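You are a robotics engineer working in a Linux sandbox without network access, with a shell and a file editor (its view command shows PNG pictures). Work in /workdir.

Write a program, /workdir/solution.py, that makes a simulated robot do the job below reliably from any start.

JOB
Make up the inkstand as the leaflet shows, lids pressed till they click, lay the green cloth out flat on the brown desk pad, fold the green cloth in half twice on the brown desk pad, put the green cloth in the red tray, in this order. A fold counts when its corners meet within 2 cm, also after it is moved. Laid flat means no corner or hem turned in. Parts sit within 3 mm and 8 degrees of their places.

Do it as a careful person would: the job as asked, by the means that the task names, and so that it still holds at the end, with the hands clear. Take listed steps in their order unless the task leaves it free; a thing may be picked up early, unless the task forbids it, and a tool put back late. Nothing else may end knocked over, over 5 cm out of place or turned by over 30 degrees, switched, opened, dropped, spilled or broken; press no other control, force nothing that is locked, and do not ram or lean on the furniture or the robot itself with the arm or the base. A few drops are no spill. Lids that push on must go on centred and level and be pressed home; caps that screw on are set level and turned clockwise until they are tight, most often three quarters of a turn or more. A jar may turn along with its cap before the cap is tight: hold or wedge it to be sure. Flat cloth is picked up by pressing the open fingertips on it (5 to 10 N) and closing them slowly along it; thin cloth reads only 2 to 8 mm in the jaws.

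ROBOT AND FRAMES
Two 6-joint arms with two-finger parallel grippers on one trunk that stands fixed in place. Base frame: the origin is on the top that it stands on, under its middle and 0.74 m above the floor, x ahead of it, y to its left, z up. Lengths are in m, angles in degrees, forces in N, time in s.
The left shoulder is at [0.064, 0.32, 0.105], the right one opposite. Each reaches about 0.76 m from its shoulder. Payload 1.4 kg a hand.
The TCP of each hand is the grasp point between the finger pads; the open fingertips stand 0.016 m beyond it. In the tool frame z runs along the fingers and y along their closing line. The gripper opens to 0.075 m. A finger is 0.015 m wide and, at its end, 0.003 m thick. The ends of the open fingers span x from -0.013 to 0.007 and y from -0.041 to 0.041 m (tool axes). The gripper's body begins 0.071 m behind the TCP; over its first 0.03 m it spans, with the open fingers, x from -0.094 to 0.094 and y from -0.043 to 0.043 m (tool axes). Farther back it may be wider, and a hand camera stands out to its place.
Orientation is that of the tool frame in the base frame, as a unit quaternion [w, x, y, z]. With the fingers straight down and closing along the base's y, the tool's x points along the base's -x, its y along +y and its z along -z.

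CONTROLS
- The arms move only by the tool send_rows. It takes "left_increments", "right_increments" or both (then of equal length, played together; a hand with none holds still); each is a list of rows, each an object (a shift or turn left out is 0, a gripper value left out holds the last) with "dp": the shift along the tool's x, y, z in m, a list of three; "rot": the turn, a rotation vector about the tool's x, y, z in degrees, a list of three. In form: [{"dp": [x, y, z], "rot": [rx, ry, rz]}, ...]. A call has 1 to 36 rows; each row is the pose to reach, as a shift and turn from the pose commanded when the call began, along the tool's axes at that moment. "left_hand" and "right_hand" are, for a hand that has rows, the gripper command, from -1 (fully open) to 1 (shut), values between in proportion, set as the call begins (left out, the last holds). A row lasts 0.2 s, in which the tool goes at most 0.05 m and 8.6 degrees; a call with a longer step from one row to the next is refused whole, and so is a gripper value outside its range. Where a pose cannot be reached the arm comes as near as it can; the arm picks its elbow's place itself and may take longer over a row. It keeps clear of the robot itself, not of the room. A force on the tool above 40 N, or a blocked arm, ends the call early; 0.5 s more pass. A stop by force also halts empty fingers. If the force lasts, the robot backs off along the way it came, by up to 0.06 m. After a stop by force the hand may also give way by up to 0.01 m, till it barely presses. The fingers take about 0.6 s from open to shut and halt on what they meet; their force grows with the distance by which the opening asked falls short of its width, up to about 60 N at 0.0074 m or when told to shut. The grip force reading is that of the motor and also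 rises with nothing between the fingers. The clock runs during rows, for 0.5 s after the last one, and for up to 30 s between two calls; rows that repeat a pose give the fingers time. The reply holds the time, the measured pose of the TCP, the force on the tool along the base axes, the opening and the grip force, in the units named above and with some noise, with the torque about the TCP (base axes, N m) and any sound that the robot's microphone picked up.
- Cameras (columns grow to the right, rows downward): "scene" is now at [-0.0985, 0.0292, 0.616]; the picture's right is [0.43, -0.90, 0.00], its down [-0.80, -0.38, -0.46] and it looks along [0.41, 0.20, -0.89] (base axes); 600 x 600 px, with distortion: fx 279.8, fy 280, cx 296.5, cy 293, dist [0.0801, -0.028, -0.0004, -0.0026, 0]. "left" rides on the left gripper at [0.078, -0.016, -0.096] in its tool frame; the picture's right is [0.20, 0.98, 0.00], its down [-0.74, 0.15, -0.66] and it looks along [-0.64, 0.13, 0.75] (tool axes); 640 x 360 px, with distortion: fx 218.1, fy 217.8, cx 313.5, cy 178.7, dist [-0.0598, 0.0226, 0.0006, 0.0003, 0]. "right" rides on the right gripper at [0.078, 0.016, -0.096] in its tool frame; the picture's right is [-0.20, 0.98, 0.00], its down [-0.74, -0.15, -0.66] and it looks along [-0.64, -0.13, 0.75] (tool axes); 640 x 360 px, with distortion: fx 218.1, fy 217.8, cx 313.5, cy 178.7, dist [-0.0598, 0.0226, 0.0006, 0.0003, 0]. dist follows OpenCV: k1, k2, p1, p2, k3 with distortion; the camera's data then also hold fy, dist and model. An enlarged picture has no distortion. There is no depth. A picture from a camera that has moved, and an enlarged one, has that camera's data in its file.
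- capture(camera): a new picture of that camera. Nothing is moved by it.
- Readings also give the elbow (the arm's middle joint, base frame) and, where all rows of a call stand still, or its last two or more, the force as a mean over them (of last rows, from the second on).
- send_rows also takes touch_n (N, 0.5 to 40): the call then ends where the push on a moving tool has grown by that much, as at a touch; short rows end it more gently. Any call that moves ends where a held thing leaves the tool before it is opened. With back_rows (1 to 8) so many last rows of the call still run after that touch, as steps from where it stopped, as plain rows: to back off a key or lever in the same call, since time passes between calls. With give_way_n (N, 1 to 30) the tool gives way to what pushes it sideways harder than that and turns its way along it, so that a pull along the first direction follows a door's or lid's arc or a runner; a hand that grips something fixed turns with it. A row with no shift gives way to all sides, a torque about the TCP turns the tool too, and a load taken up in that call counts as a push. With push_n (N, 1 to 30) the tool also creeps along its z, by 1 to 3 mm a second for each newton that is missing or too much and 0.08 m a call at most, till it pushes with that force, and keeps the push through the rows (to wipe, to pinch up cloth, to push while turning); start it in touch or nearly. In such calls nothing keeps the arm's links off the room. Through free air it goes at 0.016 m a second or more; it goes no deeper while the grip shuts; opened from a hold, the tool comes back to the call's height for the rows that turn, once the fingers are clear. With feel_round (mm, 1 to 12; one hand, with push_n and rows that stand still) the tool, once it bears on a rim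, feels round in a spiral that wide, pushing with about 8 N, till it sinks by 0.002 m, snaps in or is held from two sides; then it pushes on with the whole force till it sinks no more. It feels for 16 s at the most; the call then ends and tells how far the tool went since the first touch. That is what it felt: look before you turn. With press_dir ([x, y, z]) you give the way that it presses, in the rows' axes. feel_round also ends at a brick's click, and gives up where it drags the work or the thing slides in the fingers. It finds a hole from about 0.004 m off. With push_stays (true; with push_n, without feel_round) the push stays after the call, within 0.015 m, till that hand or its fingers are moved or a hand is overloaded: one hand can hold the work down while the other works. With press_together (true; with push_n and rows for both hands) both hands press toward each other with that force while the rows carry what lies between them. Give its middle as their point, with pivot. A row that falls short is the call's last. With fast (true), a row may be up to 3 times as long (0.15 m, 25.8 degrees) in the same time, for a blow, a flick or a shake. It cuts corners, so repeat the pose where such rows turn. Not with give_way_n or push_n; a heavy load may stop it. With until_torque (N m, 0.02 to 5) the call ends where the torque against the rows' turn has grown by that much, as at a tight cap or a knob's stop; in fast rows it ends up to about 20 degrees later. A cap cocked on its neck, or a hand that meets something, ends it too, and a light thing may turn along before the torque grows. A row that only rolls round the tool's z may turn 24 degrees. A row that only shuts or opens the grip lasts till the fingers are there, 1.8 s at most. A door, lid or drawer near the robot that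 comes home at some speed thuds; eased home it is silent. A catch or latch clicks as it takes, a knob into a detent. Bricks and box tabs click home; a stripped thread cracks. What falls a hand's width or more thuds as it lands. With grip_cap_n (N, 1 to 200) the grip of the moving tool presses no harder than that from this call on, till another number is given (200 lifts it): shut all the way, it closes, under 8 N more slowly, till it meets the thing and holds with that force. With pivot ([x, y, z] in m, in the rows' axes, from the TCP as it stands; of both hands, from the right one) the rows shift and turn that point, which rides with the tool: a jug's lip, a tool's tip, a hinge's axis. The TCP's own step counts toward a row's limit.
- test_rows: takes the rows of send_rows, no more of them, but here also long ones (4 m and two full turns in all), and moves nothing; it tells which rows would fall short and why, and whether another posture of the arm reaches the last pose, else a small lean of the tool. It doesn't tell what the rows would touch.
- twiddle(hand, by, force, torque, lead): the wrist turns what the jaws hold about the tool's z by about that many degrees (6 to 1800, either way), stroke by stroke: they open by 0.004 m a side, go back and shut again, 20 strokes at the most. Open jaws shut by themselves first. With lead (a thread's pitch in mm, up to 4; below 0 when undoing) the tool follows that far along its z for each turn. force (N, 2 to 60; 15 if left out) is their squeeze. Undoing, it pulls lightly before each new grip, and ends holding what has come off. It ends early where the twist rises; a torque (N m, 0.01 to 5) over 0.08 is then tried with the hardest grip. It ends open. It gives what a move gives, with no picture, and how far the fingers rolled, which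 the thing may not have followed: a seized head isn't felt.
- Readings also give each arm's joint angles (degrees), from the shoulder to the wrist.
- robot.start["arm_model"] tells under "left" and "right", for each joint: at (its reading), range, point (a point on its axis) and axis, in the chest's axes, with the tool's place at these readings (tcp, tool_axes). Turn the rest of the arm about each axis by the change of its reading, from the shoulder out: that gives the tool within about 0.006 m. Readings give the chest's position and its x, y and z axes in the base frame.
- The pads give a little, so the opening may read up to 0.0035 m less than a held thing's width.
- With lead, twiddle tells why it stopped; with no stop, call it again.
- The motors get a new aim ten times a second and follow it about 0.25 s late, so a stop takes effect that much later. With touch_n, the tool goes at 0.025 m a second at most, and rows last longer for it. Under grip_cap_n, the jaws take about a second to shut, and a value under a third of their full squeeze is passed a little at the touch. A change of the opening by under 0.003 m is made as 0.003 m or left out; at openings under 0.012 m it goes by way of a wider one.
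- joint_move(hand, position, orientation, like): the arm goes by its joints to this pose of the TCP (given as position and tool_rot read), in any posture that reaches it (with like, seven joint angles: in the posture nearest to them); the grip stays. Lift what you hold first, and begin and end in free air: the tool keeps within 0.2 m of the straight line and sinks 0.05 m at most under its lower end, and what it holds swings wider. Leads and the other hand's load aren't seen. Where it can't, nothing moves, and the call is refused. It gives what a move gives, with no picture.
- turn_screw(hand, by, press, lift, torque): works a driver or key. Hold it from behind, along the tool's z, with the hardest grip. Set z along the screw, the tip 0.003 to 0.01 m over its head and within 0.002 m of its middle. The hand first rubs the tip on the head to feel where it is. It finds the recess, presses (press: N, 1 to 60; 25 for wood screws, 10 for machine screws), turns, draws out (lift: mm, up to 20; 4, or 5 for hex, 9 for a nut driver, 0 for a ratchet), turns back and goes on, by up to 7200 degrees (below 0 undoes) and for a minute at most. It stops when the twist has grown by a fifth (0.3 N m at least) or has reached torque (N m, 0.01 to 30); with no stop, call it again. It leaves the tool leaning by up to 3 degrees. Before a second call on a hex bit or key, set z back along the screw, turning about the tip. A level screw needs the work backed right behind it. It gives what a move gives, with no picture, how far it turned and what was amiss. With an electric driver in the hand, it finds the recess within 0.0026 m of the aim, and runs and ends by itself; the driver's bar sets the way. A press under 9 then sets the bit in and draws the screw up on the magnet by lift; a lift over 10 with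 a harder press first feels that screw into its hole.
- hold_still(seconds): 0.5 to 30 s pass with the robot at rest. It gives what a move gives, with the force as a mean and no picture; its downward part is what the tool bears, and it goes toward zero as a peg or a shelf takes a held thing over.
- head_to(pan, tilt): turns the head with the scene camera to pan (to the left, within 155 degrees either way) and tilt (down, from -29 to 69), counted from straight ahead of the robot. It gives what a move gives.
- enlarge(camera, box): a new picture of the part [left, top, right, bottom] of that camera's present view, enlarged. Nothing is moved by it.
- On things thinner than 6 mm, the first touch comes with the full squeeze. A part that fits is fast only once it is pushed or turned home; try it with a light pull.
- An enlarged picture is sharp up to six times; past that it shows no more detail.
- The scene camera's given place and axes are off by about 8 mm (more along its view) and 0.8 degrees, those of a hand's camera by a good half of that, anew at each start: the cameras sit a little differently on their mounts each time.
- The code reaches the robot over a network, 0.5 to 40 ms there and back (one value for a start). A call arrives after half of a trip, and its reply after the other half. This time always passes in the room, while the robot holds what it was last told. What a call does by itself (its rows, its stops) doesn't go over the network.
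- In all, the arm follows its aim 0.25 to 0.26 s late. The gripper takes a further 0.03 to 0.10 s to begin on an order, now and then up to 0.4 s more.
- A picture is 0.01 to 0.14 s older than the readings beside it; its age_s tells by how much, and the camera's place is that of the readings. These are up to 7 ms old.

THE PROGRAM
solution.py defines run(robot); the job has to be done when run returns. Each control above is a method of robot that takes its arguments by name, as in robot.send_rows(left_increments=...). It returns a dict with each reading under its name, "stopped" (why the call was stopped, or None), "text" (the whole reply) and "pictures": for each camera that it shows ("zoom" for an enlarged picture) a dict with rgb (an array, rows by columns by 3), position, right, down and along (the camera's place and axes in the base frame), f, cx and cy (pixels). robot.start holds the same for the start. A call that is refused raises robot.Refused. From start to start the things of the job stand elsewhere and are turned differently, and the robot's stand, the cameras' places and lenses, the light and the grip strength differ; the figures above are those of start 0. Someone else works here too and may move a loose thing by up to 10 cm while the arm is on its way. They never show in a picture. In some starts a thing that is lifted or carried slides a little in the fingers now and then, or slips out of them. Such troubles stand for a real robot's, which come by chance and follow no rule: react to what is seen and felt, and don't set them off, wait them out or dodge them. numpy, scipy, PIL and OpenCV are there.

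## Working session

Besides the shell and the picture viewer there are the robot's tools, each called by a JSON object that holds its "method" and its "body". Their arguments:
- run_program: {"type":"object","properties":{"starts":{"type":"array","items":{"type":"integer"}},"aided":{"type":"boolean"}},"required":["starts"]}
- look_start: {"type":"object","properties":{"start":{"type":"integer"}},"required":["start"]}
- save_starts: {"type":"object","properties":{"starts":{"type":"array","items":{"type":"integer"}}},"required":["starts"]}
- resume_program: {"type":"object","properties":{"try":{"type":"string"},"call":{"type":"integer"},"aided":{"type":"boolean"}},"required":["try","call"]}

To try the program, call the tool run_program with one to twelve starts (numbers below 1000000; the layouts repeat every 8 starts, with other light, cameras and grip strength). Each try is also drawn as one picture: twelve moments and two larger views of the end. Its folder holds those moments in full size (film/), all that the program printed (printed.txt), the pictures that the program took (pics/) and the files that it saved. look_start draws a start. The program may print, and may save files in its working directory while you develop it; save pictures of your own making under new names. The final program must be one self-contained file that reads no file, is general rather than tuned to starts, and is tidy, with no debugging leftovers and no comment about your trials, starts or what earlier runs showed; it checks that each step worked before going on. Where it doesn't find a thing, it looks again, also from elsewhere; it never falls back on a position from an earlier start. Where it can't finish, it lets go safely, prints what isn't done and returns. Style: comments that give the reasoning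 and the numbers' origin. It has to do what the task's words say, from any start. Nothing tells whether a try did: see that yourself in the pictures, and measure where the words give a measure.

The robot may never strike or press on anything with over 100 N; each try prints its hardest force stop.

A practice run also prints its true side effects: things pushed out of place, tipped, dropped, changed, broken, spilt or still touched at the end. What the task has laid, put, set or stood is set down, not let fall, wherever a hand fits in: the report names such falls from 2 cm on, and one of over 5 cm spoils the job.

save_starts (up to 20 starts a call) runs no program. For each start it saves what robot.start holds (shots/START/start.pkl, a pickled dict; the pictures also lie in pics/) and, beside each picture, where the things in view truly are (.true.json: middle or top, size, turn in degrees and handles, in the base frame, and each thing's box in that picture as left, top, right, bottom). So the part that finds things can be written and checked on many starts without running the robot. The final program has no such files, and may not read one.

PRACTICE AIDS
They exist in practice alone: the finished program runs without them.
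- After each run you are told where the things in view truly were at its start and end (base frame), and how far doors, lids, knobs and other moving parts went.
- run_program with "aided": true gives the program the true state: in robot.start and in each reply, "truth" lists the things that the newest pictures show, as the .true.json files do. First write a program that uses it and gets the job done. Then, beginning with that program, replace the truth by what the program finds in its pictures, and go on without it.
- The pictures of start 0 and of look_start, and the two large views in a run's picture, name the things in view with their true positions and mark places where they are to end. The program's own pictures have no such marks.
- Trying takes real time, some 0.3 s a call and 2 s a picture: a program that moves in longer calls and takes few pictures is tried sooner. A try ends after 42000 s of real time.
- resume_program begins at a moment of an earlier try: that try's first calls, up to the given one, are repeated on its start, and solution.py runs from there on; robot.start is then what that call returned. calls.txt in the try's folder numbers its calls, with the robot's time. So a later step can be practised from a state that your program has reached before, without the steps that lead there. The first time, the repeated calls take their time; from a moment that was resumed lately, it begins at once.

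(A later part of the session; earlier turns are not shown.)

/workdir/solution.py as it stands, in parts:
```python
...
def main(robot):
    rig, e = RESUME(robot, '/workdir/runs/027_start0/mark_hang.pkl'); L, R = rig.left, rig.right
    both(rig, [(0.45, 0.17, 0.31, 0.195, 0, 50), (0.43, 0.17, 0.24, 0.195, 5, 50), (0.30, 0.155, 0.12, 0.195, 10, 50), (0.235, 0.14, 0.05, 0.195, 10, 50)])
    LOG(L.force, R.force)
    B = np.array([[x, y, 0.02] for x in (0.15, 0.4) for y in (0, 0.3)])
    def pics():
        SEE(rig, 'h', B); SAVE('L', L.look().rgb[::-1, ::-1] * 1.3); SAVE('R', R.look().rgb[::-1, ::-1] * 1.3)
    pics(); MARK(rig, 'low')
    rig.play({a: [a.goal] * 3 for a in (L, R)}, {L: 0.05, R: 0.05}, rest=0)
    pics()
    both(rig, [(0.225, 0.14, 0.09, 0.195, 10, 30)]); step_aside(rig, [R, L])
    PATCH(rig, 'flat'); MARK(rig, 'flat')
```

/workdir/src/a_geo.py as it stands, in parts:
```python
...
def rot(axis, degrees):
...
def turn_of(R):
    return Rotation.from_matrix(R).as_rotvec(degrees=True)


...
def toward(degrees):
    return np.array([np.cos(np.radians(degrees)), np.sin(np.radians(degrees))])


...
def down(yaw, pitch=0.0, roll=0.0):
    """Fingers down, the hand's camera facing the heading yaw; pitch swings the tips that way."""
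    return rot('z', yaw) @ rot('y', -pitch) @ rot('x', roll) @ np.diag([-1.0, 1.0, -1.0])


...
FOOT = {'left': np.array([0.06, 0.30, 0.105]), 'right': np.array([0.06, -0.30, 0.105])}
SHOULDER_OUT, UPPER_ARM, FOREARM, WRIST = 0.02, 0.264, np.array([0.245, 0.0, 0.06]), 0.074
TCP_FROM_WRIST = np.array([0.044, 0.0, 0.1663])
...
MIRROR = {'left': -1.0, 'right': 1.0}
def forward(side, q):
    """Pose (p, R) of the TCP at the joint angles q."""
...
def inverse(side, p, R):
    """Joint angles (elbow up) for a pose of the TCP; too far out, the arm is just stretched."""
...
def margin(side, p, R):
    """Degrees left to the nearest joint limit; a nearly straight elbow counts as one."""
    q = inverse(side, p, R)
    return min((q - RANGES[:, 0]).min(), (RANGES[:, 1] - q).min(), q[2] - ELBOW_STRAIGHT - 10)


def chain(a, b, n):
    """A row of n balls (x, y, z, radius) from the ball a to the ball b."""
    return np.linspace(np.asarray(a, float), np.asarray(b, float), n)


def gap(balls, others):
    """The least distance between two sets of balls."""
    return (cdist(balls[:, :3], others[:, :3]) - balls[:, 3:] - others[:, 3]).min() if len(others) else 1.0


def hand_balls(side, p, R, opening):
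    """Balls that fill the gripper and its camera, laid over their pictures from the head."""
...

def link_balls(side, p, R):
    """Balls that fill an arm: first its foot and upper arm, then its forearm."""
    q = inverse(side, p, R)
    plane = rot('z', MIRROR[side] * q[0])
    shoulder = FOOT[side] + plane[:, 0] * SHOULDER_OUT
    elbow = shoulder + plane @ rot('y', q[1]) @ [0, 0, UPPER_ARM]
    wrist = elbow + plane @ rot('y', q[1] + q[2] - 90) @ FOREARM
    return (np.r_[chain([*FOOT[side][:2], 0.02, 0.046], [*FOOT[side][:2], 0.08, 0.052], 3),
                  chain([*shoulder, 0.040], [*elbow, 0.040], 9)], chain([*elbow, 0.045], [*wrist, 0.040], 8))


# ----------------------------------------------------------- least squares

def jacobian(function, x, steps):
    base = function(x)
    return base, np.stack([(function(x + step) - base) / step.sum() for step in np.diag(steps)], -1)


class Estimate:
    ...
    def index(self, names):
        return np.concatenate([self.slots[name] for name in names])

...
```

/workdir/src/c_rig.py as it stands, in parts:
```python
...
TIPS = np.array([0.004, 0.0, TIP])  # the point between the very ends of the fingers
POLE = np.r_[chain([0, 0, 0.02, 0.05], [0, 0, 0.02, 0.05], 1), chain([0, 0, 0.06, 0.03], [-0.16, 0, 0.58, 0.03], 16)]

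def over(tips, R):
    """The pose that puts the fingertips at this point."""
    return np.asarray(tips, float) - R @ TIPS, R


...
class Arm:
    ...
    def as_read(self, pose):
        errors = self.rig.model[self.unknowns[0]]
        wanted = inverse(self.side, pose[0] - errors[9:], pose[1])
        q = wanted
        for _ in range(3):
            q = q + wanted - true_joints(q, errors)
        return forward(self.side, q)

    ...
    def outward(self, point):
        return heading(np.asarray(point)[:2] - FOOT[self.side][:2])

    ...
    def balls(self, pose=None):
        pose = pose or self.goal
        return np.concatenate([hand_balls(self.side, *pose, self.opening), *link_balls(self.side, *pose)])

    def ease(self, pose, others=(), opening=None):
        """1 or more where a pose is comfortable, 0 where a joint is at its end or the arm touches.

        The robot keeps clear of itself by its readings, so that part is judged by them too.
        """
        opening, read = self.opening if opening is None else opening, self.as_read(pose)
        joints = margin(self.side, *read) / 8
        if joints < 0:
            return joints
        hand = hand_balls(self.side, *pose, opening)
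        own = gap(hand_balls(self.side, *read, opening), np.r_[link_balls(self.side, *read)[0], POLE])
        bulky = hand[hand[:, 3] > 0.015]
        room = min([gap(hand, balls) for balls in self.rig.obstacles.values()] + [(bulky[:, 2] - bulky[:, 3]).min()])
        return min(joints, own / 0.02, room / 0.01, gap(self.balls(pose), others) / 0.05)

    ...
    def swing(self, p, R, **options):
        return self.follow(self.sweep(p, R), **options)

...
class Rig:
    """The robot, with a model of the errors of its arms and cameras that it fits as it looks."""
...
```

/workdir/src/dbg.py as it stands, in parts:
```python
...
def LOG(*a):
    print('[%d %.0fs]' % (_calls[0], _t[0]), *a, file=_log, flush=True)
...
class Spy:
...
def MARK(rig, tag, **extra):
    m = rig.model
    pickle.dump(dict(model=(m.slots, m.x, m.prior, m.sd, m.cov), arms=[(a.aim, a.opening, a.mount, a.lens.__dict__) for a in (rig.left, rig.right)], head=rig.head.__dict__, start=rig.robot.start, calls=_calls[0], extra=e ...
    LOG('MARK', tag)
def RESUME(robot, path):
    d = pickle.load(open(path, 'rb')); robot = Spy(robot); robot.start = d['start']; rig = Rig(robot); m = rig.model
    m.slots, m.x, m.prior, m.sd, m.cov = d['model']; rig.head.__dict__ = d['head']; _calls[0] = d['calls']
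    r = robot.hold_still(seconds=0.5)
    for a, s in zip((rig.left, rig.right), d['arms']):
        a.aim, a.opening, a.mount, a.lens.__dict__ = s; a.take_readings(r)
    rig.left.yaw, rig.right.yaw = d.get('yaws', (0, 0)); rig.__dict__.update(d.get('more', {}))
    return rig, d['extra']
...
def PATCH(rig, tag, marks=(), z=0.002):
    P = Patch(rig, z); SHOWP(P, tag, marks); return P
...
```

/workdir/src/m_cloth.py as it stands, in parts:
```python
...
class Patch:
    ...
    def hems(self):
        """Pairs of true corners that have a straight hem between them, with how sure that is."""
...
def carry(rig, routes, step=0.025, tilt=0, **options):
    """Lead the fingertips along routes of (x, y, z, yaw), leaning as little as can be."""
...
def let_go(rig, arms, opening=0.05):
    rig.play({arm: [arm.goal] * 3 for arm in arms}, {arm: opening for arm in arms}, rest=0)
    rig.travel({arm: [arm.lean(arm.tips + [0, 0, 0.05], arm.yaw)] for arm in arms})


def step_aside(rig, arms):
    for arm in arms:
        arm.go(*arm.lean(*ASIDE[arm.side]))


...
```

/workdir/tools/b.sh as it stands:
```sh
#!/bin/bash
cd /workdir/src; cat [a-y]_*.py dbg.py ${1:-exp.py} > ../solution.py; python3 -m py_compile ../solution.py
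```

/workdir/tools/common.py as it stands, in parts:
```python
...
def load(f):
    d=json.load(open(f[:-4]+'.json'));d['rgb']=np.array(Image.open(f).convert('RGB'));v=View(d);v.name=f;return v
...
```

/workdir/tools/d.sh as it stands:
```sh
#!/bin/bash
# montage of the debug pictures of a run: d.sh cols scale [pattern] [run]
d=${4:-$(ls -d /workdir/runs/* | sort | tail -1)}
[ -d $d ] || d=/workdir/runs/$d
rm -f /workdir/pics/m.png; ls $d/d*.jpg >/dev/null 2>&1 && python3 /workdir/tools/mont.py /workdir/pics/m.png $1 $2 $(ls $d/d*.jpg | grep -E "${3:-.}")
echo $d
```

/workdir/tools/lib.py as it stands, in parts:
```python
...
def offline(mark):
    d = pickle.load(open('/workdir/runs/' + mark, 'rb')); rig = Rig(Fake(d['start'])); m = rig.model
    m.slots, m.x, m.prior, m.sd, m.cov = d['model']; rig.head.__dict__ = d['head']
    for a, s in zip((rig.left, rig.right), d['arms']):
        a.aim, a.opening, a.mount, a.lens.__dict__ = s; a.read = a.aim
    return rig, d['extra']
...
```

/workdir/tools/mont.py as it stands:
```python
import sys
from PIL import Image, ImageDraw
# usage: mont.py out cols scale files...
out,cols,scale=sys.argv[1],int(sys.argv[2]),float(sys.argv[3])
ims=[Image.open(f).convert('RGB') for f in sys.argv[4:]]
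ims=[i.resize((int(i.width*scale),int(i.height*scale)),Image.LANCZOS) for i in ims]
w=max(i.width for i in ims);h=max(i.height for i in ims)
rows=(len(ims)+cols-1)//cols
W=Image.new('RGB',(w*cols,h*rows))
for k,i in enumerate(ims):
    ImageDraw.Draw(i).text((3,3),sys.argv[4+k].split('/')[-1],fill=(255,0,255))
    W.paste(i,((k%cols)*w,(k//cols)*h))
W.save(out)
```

```bash
cd /workdir && cp src/exp.py src/exp_release.txt && cat > src/exp.py <<'EOF'
def main(robot):
    rig = Rig(Spy(robot)); L, R = rig.left, rig.right
    L.swing([0.2, 0.55, 0.2], down(20, 25)); L.swing([0.36, 0.33, 0.2], down(0, 25))
    rng = np.random.default_rng(1); data = []
    def rows(arm, poses): return [{'dp': (arm.aim[1].T @ (p - arm.aim[0])).tolist(), 'rot': turn_of(arm.aim[1].T @ R).tolist()} for p, R in poses]
    def path(arm, pose, n=4):
        a, b = inverse(arm.side, *arm.aim), inverse(arm.side, *pose)
        return [forward(arm.side, a + (b - a) * k / n) for k in range(1, n + 1)]
    def draw(arm, lo, hi):
        while True:
            t = rng.uniform(lo, hi); pose = over(t, down(arm.outward(t) + rng.uniform(-100, 100), rng.uniform(-30, 60)))
            if arm.margin(*pose) > 3: return pose
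    own = lambda arm, pose: gap(hand_balls(arm.side, *pose, 0.075), np.r_[link_balls(arm.side, *pose)[0], POLE])
    t0 = time.time()
    for n in range(1500):
        if n < 900:
            arm = L if n < 700 else R
            while True:
                pose = draw(arm, [0.03, 0.03 if arm is L else -0.15, 0], [0.32, 0.55 if arm is L else 0.15, 0.14])
                if -0.01 < own(arm, pose) < 0.06: break
            poses = {arm.side: pose}
        else:
            while True:
                a, b = draw(L, [0.15, 0.05, 0], [0.45, 0.3, 0.3]), draw(R, [0.15, -0.1, 0], [0.45, 0.2, 0.3])
                if -0.01 < gap(L.balls(a), R.balls(b)) < 0.08 and min(own(L, a), own(R, b)) > 0.05: break
            poses = {'left': a, 'right': b}
        try: text = robot.test_rows(**{s + '_increments': rows(getattr(rig, s), path(getattr(rig, s), p)) for s, p in poses.items()})['text']
        except Exception as e: text = 'REFUSED ' + str(e)
        data.append((poses, text))
        if time.time() - t0 > 400: break
    pickle.dump(data, open('data.pkl', 'wb')); LOG(len(data), time.time() - t0)
EOF
tools/b.sh
```

```text
(no output)
```

{"method": "run_program", "body": {"starts": [0], "aided": true}}

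```text
start 0: the program ran to its end; ended at 16 s after 1502 calls; force stops 0; side effects: none; picture: runs/029_start0/film.png
truly, at the start (base frame, m): inkstand base middle [0.11, 0.538, 0.015], turned 94.0 degrees; inkwell middle [0.278, 0.631, 0.027], turned 97.0 degrees; pen socket middle [0.375, 0.525, 0.022], turned 92.0 degrees; desk pen middle [0.355, 0.474, 0.066], turned 92.0 degrees; inkwell middle [0.35, 0.634, 0.027], turned 88.0 degrees; pen socket middle [0.259, 0.522, 0.022], turned 92.0 degrees; desk pen middle [0.283, 0.471, 0.066], turned 92.0 degrees; sand shaker middle [0.317, 0.524, 0.028], turned 92.0 degrees; inkwell lid middle [0.351, 0.574, 0.015], turned 92.0 degrees; inkwell lid middle [0.279, 0.571, 0.015], turned 92.0 degrees; green cloth middle [0.185, 0.217, 0.025], its own corners [[0.276, 0.157, 0.006], [0.256, 0.236, 0.001], [0.128, 0.3, 0.001], [0.152, 0.144, 0.001]], 18% lying open; brown desk pad top [0.2, 0.215, 0.0], turned 90.0 degrees; red tray inside top [0.235, -0.137, 0.005], turned 90.0 degrees; inkstand leaflet middle [-0.139, 0.569, 0.133], turned 78.0 degrees; red tray middle [0.235, -0.137, 0.011], turned 90.0 degrees; inkstand parts tray middle [0.316, 0.558, 0.019], turned 92.0 degrees
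truly, at the end (base frame, m): inkstand base middle [0.11, 0.538, 0.015], turned 94.0 degrees; inkwell middle [0.278, 0.631, 0.027], turned 97.0 degrees; pen socket middle [0.375, 0.525, 0.022], turned 92.0 degrees; desk pen middle [0.355, 0.474, 0.066], turned 92.0 degrees; inkwell middle [0.35, 0.634, 0.027], turned 88.0 degrees; pen socket middle [0.259, 0.522, 0.022], turned 92.0 degrees; desk pen middle [0.283, 0.471, 0.066], turned 92.0 degrees; sand shaker middle [0.317, 0.524, 0.028], turned 92.0 degrees; inkwell lid middle [0.351, 0.574, 0.015], turned 92.0 degrees; green cloth middle [0.185, 0.217, 0.025], its own corners [[0.276, 0.157, 0.006], [0.256, 0.236, 0.001], [0.128, 0.3, 0.001], [0.152, 0.144, 0.001]], 18% lying open; brown desk pad top [0.2, 0.215, 0.0], turned 90.0 degrees; red tray inside top [0.235, -0.137, 0.005], turned 90.0 degrees; red tray middle [0.235, -0.137, 0.011], turned 90.0 degrees; inkstand parts tray middle [0.316, 0.558, 0.019], turned 92.0 degrees
```

```bash
cd /workdir && cat runs/029_start0/log.txt; python3 - <<'EOF'
import pickle,re,collections
d=pickle.load(open('/workdir/runs/029_start0/data.pkl','rb'))
c=collections.Counter(re.sub(r'[\d.-]+','N',t)[:170] for _,t in d)
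for k,v in c.most_common(14): print(v,k)
EOF
```

```text
[2 5s] 1500 124.48201966285706
1129 every row is in reach
98 left hand would fall short: row N (row N: the arm would meet the other arm; short by N m and N degrees; another posture of the arm reaches the last pose)
right hand would
93 left hand would fall short: row N (row N: the arm would meet the robot's body; short by N m and N degrees; no clear posture reaches the last pose from here; it does with 
49 right hand would fall short: row N (row N: the arm would meet the other arm; short by N m and N degrees; another posture of the arm reaches the last pose)
34 left hand would fall short: row N (row N: the arm would meet the robot's body; short by N m and N degrees; no clear posture reaches the last pose from here)
30 right hand would fall short: row N (row N: the arm would meet the robot's body; short by N m and N degrees; no clear posture reaches the last pose from here; it does with
19 left hand would fall short: row N (row N: the arm would meet the other arm; short by N m and N degrees; another posture of the arm reaches the last pose)
13 left hand would fall short: row N, N (row N: the arm would meet the other arm; short by N m and N degrees; another posture of the arm reaches the last pose)
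right hand wo
9 left hand would fall short: row N, N (row N: the arm would meet the robot's body; short by N m and N degrees; no clear posture reaches the last pose from here; it does wi
6 right hand would fall short: row N (row N: the arm would meet the robot's body; short by N m and N degrees; no clear posture reaches the last pose from here)
5 left hand would fall short: row N (row N: the arm would meet the robot's body; short by N m and N degrees; another posture of the arm reaches the last pose)
5 right hand would fall short: row N (row N: joint N at its end (N is at the shoulder); short by N m and N degrees; another posture of the arm reaches the last pose)
3 left hand would fall short: row N (row N: joint N at its end (N is at the shoulder); short by N m and N degrees; another posture of the arm reaches the last pose)
3 right hand would fall short: row N (row N: the arm would meet the robot's body; short by N m and N degrees; another posture of the arm reaches the last pose)
```

```bash
cd /workdir && cat > /tmp/t.py <<'EOF'
exec(open('/workdir/tools/lib.py').read())
import re, collections
d=pickle.load(open('/workdir/runs/029_start0/data.pkl','rb'))
def part(i): return 'cam' if i==0 else 'stalk' if i<5 else 'wrist' if i<8 else ('rail' if (i-8)%15<5 else 'finger') if i<38 else 'foot' if i<41 else 'upper' if i<50 else 'fore'
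T=collections.defaultdict(list)
for n,(poses,t) in enumerate(d):
    if len(poses)==1:
        (s,p),=poses.items(); A=hand_balls(s,*p,0.075); B=np.r_[link_balls(s,*p)[0],POLE]
        D=cdist(A[:,:3],B[:,:3])-A[:,3:]-B[:,3]; i,j=np.unravel_index(D.argmin(),D.shape)
        T[(part(i),'foot%d'%j if j<3 else 'upper' if j<12 else 'pole%d'%min(j-12,1))].append((D.min(),"robot's body" in t,n))
    else:
        A,B=[np.concatenate([hand_balls(s,*p,0.075),*link_balls(s,*p)]) for s,p in poses.items()]
        D=cdist(A[:,:3],B[:,:3])-A[:,3:]-B[:,3]; i,j=np.unravel_index(D.argmin(),D.shape)
        T[('X',)+tuple(sorted((part(i),part(j))))].append((D.min(),"other arm" in t,n))
for k,v in sorted(T.items()):
    v=np.array(v); bad=np.sort(v[v[:,1]>0,0])[::-1]; ok=np.sort(v[v[:,1]==0,0])
    print(k,len(v),'bad max',(bad[:5]*1000).round(),'ok min',(ok[:3]*1000).round())
rig,e=offline('027_start0/mark_hang.pkl'); L=rig.left
p=L.as_read(over([0.235-0.0975*np.sin(np.radians(10)),0.14+0.096,0.05],down(10,50))); A=hand_balls('left',*p,0); print(A[:2], gap(A,link_balls('left',*p)[0]), L.aim[0]-L.read[0])
EOF
python3 /tmp/t.py
```

```text
('X', 'cam', 'cam') 7 bad max [76. -8.] ok min [39. 54. 61.]
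('X', 'cam', 'finger') 69 bad max [22. 18. 18. 11.  4.] ok min [-8. -6. -0.]
('X', 'cam', 'foot') 1 bad max [] ok min [57.]
('X', 'cam', 'fore') 7 bad max [33. 10.] ok min [ 7. 23. 30.]
('X', 'cam', 'rail') 48 bad max [47. 38. 37. 19. 10.] ok min [-1. -1.  3.]
('X', 'cam', 'stalk') 1 bad max [] ok min [40.]
('X', 'cam', 'wrist') 23 bad max [76. 60. 47. 37. 33.] ok min [27. 32. 38.]
('X', 'finger', 'finger') 70 bad max [25. 21. 19. 17. 17.] ok min [-4. -2.  4.]
('X', 'finger', 'foot') 2 bad max [73.] ok min [52.]
('X', 'finger', 'fore') 31 bad max [49. 40. 36. 16. 15.] ok min [ 7. 26. 27.]
('X', 'finger', 'rail') 121 bad max [40. 40. 37. 31. 21.] ok min [-2.  1.  2.]
('X', 'finger', 'stalk') 1 bad max [] ok min [38.]
('X', 'finger', 'upper') 4 bad max [ 6. -5.] ok min [63. 69.]
('X', 'finger', 'wrist') 49 bad max [51. 44. 41. 38. 35.] ok min [-7. 15. 16.]
('X', 'fore', 'fore') 12 bad max [72. 24.  7. -1. -4.] ok min [47. 65. 66.]
('X', 'fore', 'rail') 46 bad max [53. 46. 33. 28. 26.] ok min [ 6. 18. 25.]
('X', 'fore', 'upper') 4 bad max [67. 35. 15. 13.] ok min []
('X', 'fore', 'wrist') 7 bad max [59. 54. 17.  5.] ok min [40. 46. 55.]
('X', 'rail', 'rail') 48 bad max [26. 21. 18.  4. -8.] ok min [-3. -2. -1.]
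('X', 'rail', 'stalk') 5 bad max [-3. -6. -7.] ok min [-3. 20.]
('X', 'rail', 'upper') 7 bad max [39. 29. 17.  0.] ok min [56. 57. 76.]
('X', 'rail', 'wrist') 34 bad max [73. 72. 47. 46. 44.] ok min [-0.  3. 10.]
('X', 'upper', 'wrist') 2 bad max [44. 22.] ok min []
('X', 'wrist', 'wrist') 1 bad max [29.] ok min []
('cam', 'foot1') 18 bad max [59. 55. 29. 21. 21.] ok min [18. 47. 58.]
('cam', 'foot2') 18 bad max [11.  9.  7.  5.  5.] ok min [ 8. 10. 13.]
('cam', 'pole0') 14 bad max [-10.] ok min [14. 16. 23.]
('cam', 'pole1') 53 bad max [-5. -6. -7.] ok min [-3. -3.  4.]
('cam', 'upper') 336 bad max [14. 11. 10.  8.  7.] ok min [-10. -10.  -0.]
('finger', 'foot1') 3 bad max [55. 18. 17.] ok min []
('finger', 'foot2') 9 bad max [ 5.  2. -1. -3. -7.] ok min [14. 30. 37.]
('finger', 'pole0') 59 bad max [55. 43. 19. 11. 11.] ok min [ 9. 10. 10.]
('finger', 'pole1') 76 bad max [24. 14. 14.  8.  3.] ok min [2. 3. 4.]
('finger', 'upper') 228 bad max [41. 36. 36. 28. 22.] ok min [3. 5. 7.]
('rail', 'pole0') 1 bad max [] ok min [51.]
('rail', 'pole1') 58 bad max [32. 23. 21. 16. 16.] ok min [-6.  8. 10.]
('rail', 'upper') 10 bad max [11. 10.  5.  5.  3.] ok min [ 2. 39. 39.]
('stalk', 'upper') 2 bad max [] ok min [43. 59.]
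('wrist', 'pole1') 5 bad max [-8.] ok min [14. 25. 38.]
('wrist', 'upper') 10 bad max [35. 33. 21. 12.] ok min [20. 28. 38.]
[[0.0918 0.2076 0.0643 0.02  ]
 [0.0983 0.2066 0.0894 0.01  ]] 0.02587804772276784 [0. 0. 0.]
```

```bash
cd /workdir && cat > /tmp/t.py <<'EOF'
exec(open('/workdir/tools/lib.py').read())
from scipy.optimize import minimize
d=pickle.load(open('/workdir/runs/029_start0/data.pkl','rb'))
for n,(poses,t) in enumerate(d[:900]):
    (s,p),=poses.items(); A=hand_balls(s,*p,0.075); B=np.r_[link_balls(s,*p)[0],POLE]
    D=cdist(A[:,:3],B[:,:3])-A[:,3:]-B[:,3]; i,j=np.unravel_index(D.argmin(),D.shape)
    if D.min()>0.02 and "body" in t: print(s,i,j,round(D.min(),3),'tips',(p[0]+p[1]@TIPS).round(3),'cam',A[0,:3].round(3),inverse(s,*p).round(), t[28:36], t[t.index('short by'):][:16])
EOF
python3 /tmp/t.py
```

```text
left 0 1 0.059 tips [0.145 0.499 0.002] cam [0.039 0.426 0.046] [-83. -26. 153.  30.  60. -49.] row 4 (r short by 0.015 m
left 6 3 0.035 tips [0.134 0.142 0.01 ] cam [0.001 0.168 0.01 ] [111. -24. 157.  52. 146.  95.] row 4 (r short by 0.011 m
left 33 3 0.028 tips [0.064 0.153 0.008] cam [0.01  0.131 0.13 ] [ 60. -19. 146.  57.  82.  66.] row 4 (r short by 0.032 m
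left 7 3 0.033 tips [0.183 0.508 0.024] cam [0.105 0.397 0.025] [-71. -50. 169.   7.  71. -13.] row 4 (r short by 0.041 m
left 13 12 0.043 tips [0.111 0.054 0.033] cam [0.104 0.188 0.055] [ 68. -37. 157.  16.  71. -18.] row 4 (r short by 0.013 m
left 0 1 0.021 tips [0.092 0.49  0.008] cam [0.02  0.381 0.041] [-101.  -42.  160.   32.   58.  -43.] row 4 (r short by 0.037 m
left 27 14 0.032 tips [0.111 0.129 0.032] cam [0.125 0.148 0.165] [110.  -3. 136.  62. 112. -56.] row 4 (r short by 0.03 m 
left 18 3 0.022 tips [0.074 0.45  0.043] cam [-0.038  0.415  0.109] [-100.  -28.  140.   68.   63.  -90.] row 4 (r short by 0.004 m
left 18 3 0.041 tips [0.094 0.466 0.012] cam [-0.023  0.43   0.07 ] [-97. -23. 145.  56.  59. -87.] row 4 (r short by 0.003 m
left 33 3 0.036 tips [0.066 0.142 0.007] cam [-0.039  0.139  0.092] [ 91. -24. 145.  56. 107.  84.] row 4 (r short by 0.022 m
left 27 14 0.023 tips [0.071 0.15  0.011] cam [0.1   0.187 0.138] [109.  -4. 136.  59.  99. -39.] row 4 (r short by 0.031 m
left 33 3 0.036 tips [0.039 0.459 0.019] cam [0.139 0.473 0.109] [-98. -24. 142.  59. 104.  81.] row 4 (r short by 0.005 m
left 30 1 0.055 tips [0.126 0.418 0.002] cam [0.147 0.417 0.135] [-92.   8. 135.  61.  75.  31.] row 4 (r short by 0.007 m
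left 0 1 0.055 tips [0.12  0.541 0.017] cam [0.056 0.424 0.04 ] [-89. -33. 158.  13.  65. -26.] row 4 (r short by 0.04 m 
left 0 1 0.021 tips [0.238 0.166 0.041] cam [0.14  0.259 0.054] [ 24. -52. 161.  23.  70. -17.] row 4 (r short by 0.026 m
left 22 14 0.024 tips [0.054 0.11  0.014] cam [0.015 0.181 0.122] [ 89.  -7. 133.  51.  91.  16.] row 4 (r short by 0.01 m 
right 7 3 0.021 tips [ 0.054 -0.109  0.001] cam [-0.036 -0.21  -0.003] [134. -35. 165.  32. 147.  69.]  row 4 ( short by 0.022 m
right 0 1 0.029 tips [ 0.076 -0.068  0.059] cam [ 0.065 -0.203  0.053] [ 78. -62. 165.  19.  78.  -7.]  row 4 ( short by 0.025 m
right 12 18 0.021 tips [ 0.041 -0.082  0.107] cam [ 0.143 -0.106  0.192] [ 93. -12. 115.  75.  73. -82.]  row 4 ( short by 0.003 m
right 32 12 0.055 tips [0.066 0.145 0.001] cam [0.162 0.082 0.073] [ 85.  36.  81.  54.  67. -68.]  row 4 ( short by 0.02 m 
```

```bash
cd /workdir && cat > /tmp/t.py <<'EOF'
exec(open('/workdir/tools/lib.py').read())
from scipy.optimize import minimize
d=pickle.load(open('/workdir/runs/029_start0/data.pkl','rb'))
def part(i): return 0 if i==0 else 1 if i<5 else 2 if i<8 else (3 if (i-8)%15<5 else 4 if (i-8)%15<8 else 5 if (i-8)%15<11 else 6) if i<38 else 7 if i<41 else 8 if i<43 else 9 if i<50 else 10
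names='cam stalk wrist rail tip fing wedge foot shoulder upper fore plate pole0 pole'.split()
P=np.array([part(i) for i in range(58)]); n=len(names)
def plate(s): return chain([0.06,FOOT[s][1]-0.075,0.03,0.04],[0.06,FOOT[s][1]+0.075,0.03,0.04],7)
def table(A,pa,B,pb):
    D=cdist(A[:,:3],B[:,:3])-A[:,3:]-B[:,3]; M=np.ones((n,n))
    for a in set(pa):
        for b in set(pb): M[a,b]=D[np.ix_(pa==a,pb==b)].min()
    return M
M=[];Y=[]
for poses,t in d:
    if len(poses)==1:
        (s,p),=poses.items()
        M.append(table(hand_balls(s,*p,0.075),P[:38],np.r_[link_balls(s,*p)[0],plate('left'),plate('right'),POLE],np.r_[P[38:50],[11]*14,12,[13]*16])); Y.append('body' in t)
    else:
        A,B=[np.concatenate([hand_balls(s,*p,0.075),*link_balls(s,*p)]) for s,p in poses.items()]
        M.append(table(A,P,B,P)); Y.append('other arm' in t)
M=np.array(M);Y=np.array(Y)
def G(r): return (M-r[:,None]/1000-r/1000).min((1,2))
f=lambda r: np.minimum(np.logaddexp(0,G(r)*np.where(Y,1,-1)/0.004),8).sum()+(r**2).sum()/200
r=minimize(f,np.full(n,5.0),method='Powell').x; print(dict(zip(names,r.round())))
g=G(r)*1000
for sl in (slice(0,900),slice(900,None)):
    print('bad',np.sort(g[sl][Y[sl]])[::-1][:22].round(),'\nok',np.sort(g[sl][~Y[sl]])[:12].round())
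EOF
python3 /tmp/t.py
```

```text
{'cam': -5.0, 'stalk': -0.0, 'wrist': 21.0, 'rail': -5.0, 'tip': 2.0, 'fing': -6.0, 'wedge': 7.0, 'foot': 17.0, 'shoulder': 7.0, 'upper': -4.0, 'fore': 30.0, 'plate': 3.0, 'pole0': 5.0, 'pole': 6.0}
bad [18. 12. 11. 10. 10.  9.  8.  6.  6.  6.  5.  5.  4.  4.  4.  3.  3.  3.  2.  2.  2.  2.] 
ok [-17. -17. -13.  -9.  -9.  -8.  -6.  -6.  -4.  -4.  -4.  -4.]
bad [59. 52. 52. 44. 42. 33. 31. 29. 28. 27. 26. 26. 26. 23. 16. 15. 15. 15. 15. 14. 14. 13.] 
ok [-59. -26. -25. -23. -19. -19. -18. -18. -18. -15. -14. -13.]
```

```bash
cd /workdir && python3 - <<'EOF'
p='src/a_geo.py'; s=open(p).read()
i=s.index('def link_balls'); j=s.index('# ----------------------------------------------------------- least')
s=s[:i]+'''def link_balls(side, p, R):
    """Balls that fill an arm: first its foot and upper arm, then its forearm and wrist.

    They are as wide as the room that the robot keeps clear of itself, as test_rows tells it.
    """
    q, (x, y, _) = inverse(side, p, R), FOOT[side]
    plane = rot('z', MIRROR[side] * q[0])
    shoulder = FOOT[side] + plane[:, 0] * SHOULDER_OUT
    elbow = shoulder + plane @ rot('y', q[1]) @ [0, 0, UPPER_ARM]
    wrist = elbow + plane @ rot('y', q[1] + q[2] - 90) @ FOREARM
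    return (np.r_[chain([x, y - 0.075, 0.03, 0.043], [x, y + 0.075, 0.03, 0.043], 7),
                  chain([x, y, 0.02, 0.06], [x, y, 0.08, 0.064], 3), chain([*shoulder, 0.046], [*elbow, 0.040], 9)],
            np.r_[chain([*elbow, 0.062], [*wrist, 0.056], 8),
                  chain([*wrist, 0.056], [*(p - R @ TCP_FROM_WRIST), 0.056], 3)])


'''+s[j:]
open(p,'w').write(s)
p='src/c_rig.py'; s=open(p).read()
s=s.replace("own / 0.02, room / 0.01, gap(self.balls(pose), others) / 0.05)","own / 0.015, room / 0.01, gap(self.balls(pose), others) / 0.04)")
s=s.replace("POLE = np.r_[chain([0, 0, 0.02, 0.05], [0, 0, 0.02, 0.05], 1), chain([0, 0, 0.06, 0.03], [-0.16, 0, 0.58, 0.03], 16)]","POLE = np.r_[[[0, 0, 0.02, 0.055]], chain([0, 0, 0.06, 0.036], [-0.16, 0, 0.58, 0.036], 16)]  # bears the head")
open(p,'w').write(s)
EOF
cat > /tmp/t.py <<'EOF'
exec(open('/workdir/tools/lib.py').read())
d=pickle.load(open('/workdir/runs/029_start0/data.pkl','rb'))
g=[];Y=[]
for poses,t in d:
    if len(poses)==1:
        (s,p),=poses.items(); g.append(gap(hand_balls(s,*p,0.075),np.r_[link_balls(s,*p)[0],POLE])); Y.append('body' in t)
    else:
        g.append(gap(*[np.concatenate([hand_balls(s,*p,0.075),*link_balls(s,*p)]) for s,p in poses.items()])); Y.append('other arm' in t and 'row 3' not in t)
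g=np.array(g)*1000;Y=np.array(Y)
for sl in (slice(0,900),slice(900,None)):
    print('bad',np.sort(g[sl][Y[sl]])[::-1][:22].round(),'\nok',np.sort(g[sl][~Y[sl]])[:12].round())
rig,e=offline('027_start0/mark_flat.pkl'); L,R=rig.left,rig.right
xs=np.arange(0.14,0.33,0.02)
print('x',xs)
for yaw in (-20,0,20,40):
    for y in (0.29,0.25,0.21,0.17):
        row=[]
        for x in xs:
            ok=[p for p in range(-45,75,5) if L.ease(over([x,y,0.04],down(yaw,p)),opening=0.04)>0.8]
            row.append('%3d:%-3d'%(min(ok),max(ok)) if ok else '   -   ')
        print('%3d %.2f'%(yaw,y),' '.join(row))
EOF
python3 /tmp/t.py
```

```text
bad [50. 18. 17. 15. 10. 10. 10.  9.  8.  8.  8.  8.  6.  6.  5.  3.  3.  2.  2.  2.  1.  1.] 
ok [-22. -15. -14. -13. -12. -10.  -9.  -9.  -8.  -6.  -6.  -5.]
bad [60. 58. 57. 47. 47. 39. 38. 34. 33. 33. 32. 32. 31. 31. 29. 27. 27. 26. 26. 25. 25. 23.] 
ok [-38. -31. -30. -29. -25. -24. -23. -22. -21. -16. -16. -15.]
x [0.14 0.16 0.18 0.2  0.22 0.24 0.26 0.28 0.3  0.32]
-20 0.29    -       -    -35:-30 -30:-15 -30:0   -25:10  -25:20  -20:60  -20:60  -15:60 
-20 0.25    -    -35:-35 -30:-20 -30:-10 -25:0   -25:10  -20:20  -20:40  -15:60  -15:60 
-20 0.21 -35:-10 -30:-5  -30:0   -25:5   -25:10  -20:20  -20:35  -20:55  -15:60  -15:60 
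-20 0.17 -30:30  -30:25  -25:25  -25:30  -25:35  -20:40  -20:60  -15:60  -15:60  -10:60 
  0 0.29    -       -    -30:-25 -30:-10 -25:0   -25:10  -20:15  -20:35  -20:55  -15:60 
  0 0.25 -40:-30 -35:-20 -30:-5  -30:5   -25:10  -25:20  -20:35  -20:55  -15:60  -15:60 
  0 0.21 -40:10  -35:25  -30:25  -30:30  -25:30  -25:40  -20:50  -20:60  -15:60  -15:60 
  0 0.17 -40:50  -35:40  -30:40  -30:40  -25:45  -25:60  -20:60  -20:60  -15:60  -15:60 
 20 0.29    -    -35:-30 -35:-10 -30:5   -30:15  -25:25  -25:60  -20:60  -20:60  -15:60 
 20 0.25 -45:-15 -40:5   -35:25  -35:30  -30:35  -30:45  -25:60  -25:60  -20:60  -20:60 
 20 0.21 -45:0   -45:25  -40:40  -35:45  -35:60  -30:60  -25:60  -25:60  -20:60  -20:60 
 20 0.17 -45:40  -45:45  -40:50  -40:55  -35:60  -30:60  -30:60  -25:60  -20:60  -20:60 
 40 0.29    -    -40:-5  -40:10  -35:30  -35:45  -30:60  -30:60  -25:60  -25:60  -20:60 
 40 0.25 -45:-45 -45:-10 -45:20  -40:50  -40:55  -35:60  -30:60  -30:60  -25:60  -25:60 
 40 0.21 -45:-15 -45:35  -45:40  -45:45  -45:50  -40:55  -35:60  -35:60  -30:60  -25:60 
 40 0.17 -45:25  -45:30  -45:35  -45:40  -45:45  -45:50  -40:55  -35:60  -35:60  -30:60 
```

```bash
cd /workdir && cp src/exp_release.txt src/exp.py && python3 - <<'EOF'
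p='src/exp.py'; s=open(p).read()
s=s.replace("[(0.45, 0.17, 0.31, 0.195, 0, 50), (0.43, 0.17, 0.24, 0.195, 5, 50), (0.30, 0.155, 0.12, 0.195, 10, 50), (0.235, 0.14, 0.05, 0.195, 10, 50)]","[(0.41, 0.19, 0.30, 0.195, 12, 60), (0.39, 0.19, 0.23, 0.195, 12, 50), (0.29, 0.16, 0.11, 0.195, 12, 40), (0.205, 0.135, 0.05, 0.195, 12, 35)]")
s=s.replace("(0.225, 0.14, 0.09, 0.195, 10, 30)","(0.195, 0.135, 0.09, 0.195, 12, 25)")
open(p,'w').write(s)
EOF
tools/b.sh
```

```text
(no output)
```

{"method": "resume_program", "body": {"try": "027_start0", "call": 123, "aided": true}}

```text
start 0: the program ran to its end; ended at 200 s after 14 calls; force stops 0; side effects: none; picture: runs/030_start0/film.png
truly, at the start (base frame, m): inkstand base middle [0.11, 0.538, 0.015], turned 94.0 degrees; inkwell middle [0.278, 0.631, 0.027], turned 97.0 degrees; pen socket middle [0.375, 0.525, 0.022], turned 92.0 degrees; desk pen middle [0.355, 0.474, 0.066], turned 92.0 degrees; inkwell middle [0.35, 0.634, 0.027], turned 88.0 degrees; pen socket middle [0.259, 0.522, 0.022], turned 92.0 degrees; desk pen middle [0.283, 0.471, 0.066], turned 92.0 degrees; sand shaker middle [0.317, 0.524, 0.028], turned 92.0 degrees; inkwell lid middle [0.351, 0.574, 0.015], turned 92.0 degrees; inkwell lid middle [0.279, 0.571, 0.015], turned 92.0 degrees; green cloth middle [0.185, 0.217, 0.025], its own corners [[0.276, 0.157, 0.006], [0.256, 0.236, 0.001], [0.128, 0.3, 0.001], [0.152, 0.144, 0.001]], 18% lying open; brown desk pad top [0.2, 0.215, 0.0], turned 90.0 degrees; red tray inside top [0.235, -0.137, 0.005], turned 90.0 degrees; inkstand leaflet middle [-0.139, 0.569, 0.133], turned 78.0 degrees; red tray middle [0.235, -0.137, 0.011], turned 90.0 degrees; inkstand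 parts tray middle [0.316, 0.558, 0.019], turned 92.0 degrees
truly, at the end (base frame, m): inkstand base middle [0.11, 0.538, 0.015], turned 94.0 degrees; inkwell middle [0.278, 0.631, 0.027], turned 97.0 degrees; pen socket middle [0.375, 0.525, 0.022], turned 92.0 degrees; desk pen middle [0.355, 0.474, 0.066], turned 92.0 degrees; inkwell middle [0.35, 0.634, 0.027], turned 88.0 degrees; pen socket middle [0.259, 0.522, 0.022], turned 92.0 degrees; desk pen middle [0.283, 0.471, 0.066], turned 92.0 degrees; sand shaker middle [0.317, 0.524, 0.028], turned 92.0 degrees; inkwell lid middle [0.351, 0.574, 0.015], turned 92.0 degrees; inkwell lid middle [0.279, 0.571, 0.015], turned 92.0 degrees; green cloth middle [0.306, 0.159, 0.006], its own corners [[0.412, 0.019, 0.002], [0.43, 0.314, 0.001], [0.156, 0.238, 0.012], [0.254, 0.028, 0.001]], 70% lying open; brown desk pad top [0.2, 0.215, 0.0], turned 90.0 degrees; red tray inside top [0.235, -0.137, 0.005], turned 90.0 degrees; inkstand parts tray middle [0.316, 0.558, 0.019], turned 92.0 degrees; red tray middle [0.235, -0.137, 0.011], turned 90.0 degrees
```

```bash
cd /workdir && d=$(tools/d.sh 3 0.7) && cut -c1-220 $d/log.txt
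```

```text
[124 185s] ease [(2.1, -1.2), (2.1, 2.0), (2.1, 5.5), (0.8, 3.7)]
[125 191s] [0.4 0.4 0.4] [ 0.4  2.4 -0.3]
[126 191s] CLOTH h [[0.411, 0.019, 0.002], [0.43, 0.314, 0.001], [0.199, 0.232, 0.059], [0.242, 0.036, 0.036]] 0.65 0.073 {}
[128 191s] MARK low
[130 192s] CLOTH h [[0.412, 0.019, 0.002], [0.43, 0.314, 0.001], [0.156, 0.238, 0.012], [0.254, 0.028, 0.001]] 0.7 0.031 {}
[132 192s] ease [(2.0, 3.8)]
[137 200s] CLOTH 7 flat area 0.76 [[0.412, 0.019, 0.002], [0.43, 0.314, 0.001], [0.156, 0.238, 0.012], [0.254, 0.028, 0.001]] 0.7 0.031 {}
[137 200s] MARK flat
```

View /workdir/pics/m.png

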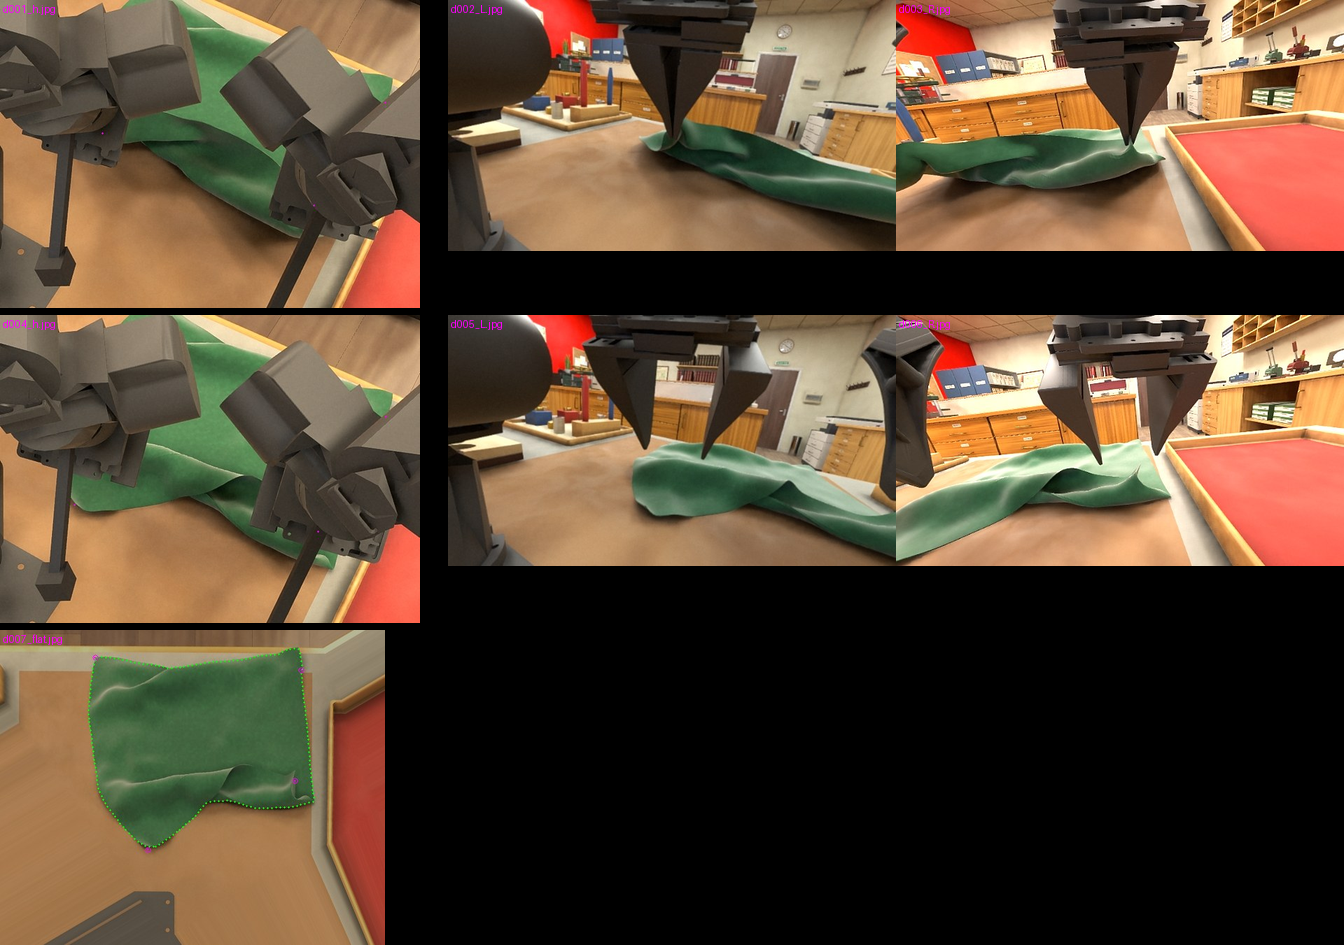

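```bash
cd /workdir
cat > src/exp.py <<'EOF'
def main(robot):
    rig, e = RESUME(robot, '/workdir/runs/022_start0/mark_hang.pkl'); L, R = rig.left, rig.right
    def both(way):
        carry(rig, {arm: [[*(np.array([x, y]) + k * s / 2 * toward(h + 90)), z, yaw] for x, y, z, s, h in way] for arm, k, yaw in ((L, 1, -45), (R, -1, 55))})
    both([(0.25, 0.14, 0.255, 0.33, -8), (0.27, 0.14, 0.21, 0.33, -5), (0.36, 0.16, 0.10, 0.33, 5), (0.39, 0.17, 0.02, 0.33, 10)])
    let_go(rig, [L, R]); step_aside(rig, [R, L])
    P = PATCH(rig, 'tri'); LOG(P.hems()); MARK(rig, 'tri')
EOF
tools/b.sh
```

```text
(no output)
```

{"method": "resume_program", "body": {"try": "022_start0", "call": 95, "aided": true}}

```text
start 0: the program ran to its end; ended at 157 s after 8 calls; force stops 0; side effects: none; picture: runs/031_start0/film.png
truly, at the start (base frame, m): inkstand base middle [0.11, 0.538, 0.015], turned 94.0 degrees; inkwell middle [0.278, 0.631, 0.027], turned 97.0 degrees; pen socket middle [0.375, 0.525, 0.022], turned 92.0 degrees; desk pen middle [0.355, 0.474, 0.066], turned 92.0 degrees; inkwell middle [0.35, 0.634, 0.027], turned 88.0 degrees; pen socket middle [0.259, 0.522, 0.022], turned 92.0 degrees; desk pen middle [0.283, 0.471, 0.066], turned 92.0 degrees; sand shaker middle [0.317, 0.524, 0.028], turned 92.0 degrees; inkwell lid middle [0.351, 0.574, 0.015], turned 92.0 degrees; inkwell lid middle [0.279, 0.571, 0.015], turned 92.0 degrees; green cloth middle [0.185, 0.217, 0.025], its own corners [[0.276, 0.157, 0.006], [0.256, 0.236, 0.001], [0.128, 0.3, 0.001], [0.152, 0.144, 0.001]], 18% lying open; brown desk pad top [0.2, 0.215, 0.0], turned 90.0 degrees; red tray inside top [0.235, -0.137, 0.005], turned 90.0 degrees; inkstand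 leaflet middle [-0.139, 0.569, 0.133], turned 78.0 degrees; red tray middle [0.235, -0.137, 0.011], turned 90.0 degrees; inkstand parts tray middle [0.316, 0.558, 0.019], turned 92.0 degrees
truly, at the end (base frame, m): inkstand base middle [0.11, 0.538, 0.015], turned 94.0 degrees; inkwell middle [0.278, 0.631, 0.027], turned 97.0 degrees; pen socket middle [0.375, 0.525, 0.022], turned 92.0 degrees; desk pen middle [0.355, 0.474, 0.066], turned 92.0 degrees; inkwell middle [0.35, 0.634, 0.027], turned 88.0 degrees; pen socket middle [0.259, 0.522, 0.022], turned 92.0 degrees; desk pen middle [0.283, 0.471, 0.066], turned 92.0 degrees; sand shaker middle [0.317, 0.524, 0.028], turned 92.0 degrees; inkwell lid middle [0.351, 0.574, 0.015], turned 92.0 degrees; inkwell lid middle [0.279, 0.571, 0.015], turned 92.0 degrees; green cloth middle [0.368, 0.173, 0.008], its own corners [[0.413, -0.034, 0.008], [0.376, 0.225, 0.001], [0.306, 0.344, 0.007], [0.228, 0.106, 0.001]], 50% lying open; brown desk pad top [0.2, 0.215, 0.0], turned 90.0 degrees; red tray inside top [0.235, -0.137, 0.005], turned 90.0 degrees; inkstand parts tray middle [0.316, 0.558, 0.019], turned 92.0 degrees; red tray middle [0.235, -0.137, 0.011], turned 90.0 degrees
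```

```bash
cd /workdir && d=$(tools/d.sh 3 1) && cut -c1-220 $d/log.txt
```

```text
[103 157s] CLOTH 1 tri area 0.57 [[0.413, -0.034, 0.008], [0.376, 0.225, 0.001], [0.306, 0.344, 0.007], [0.228, 0.106, 0.001]] 0.5 0.032 {}
[103 157s] [(7.515332553481665e-08, 319, 0), (2.323143846825375e-42, 0, 319)]
[103 157s] MARK tri
```

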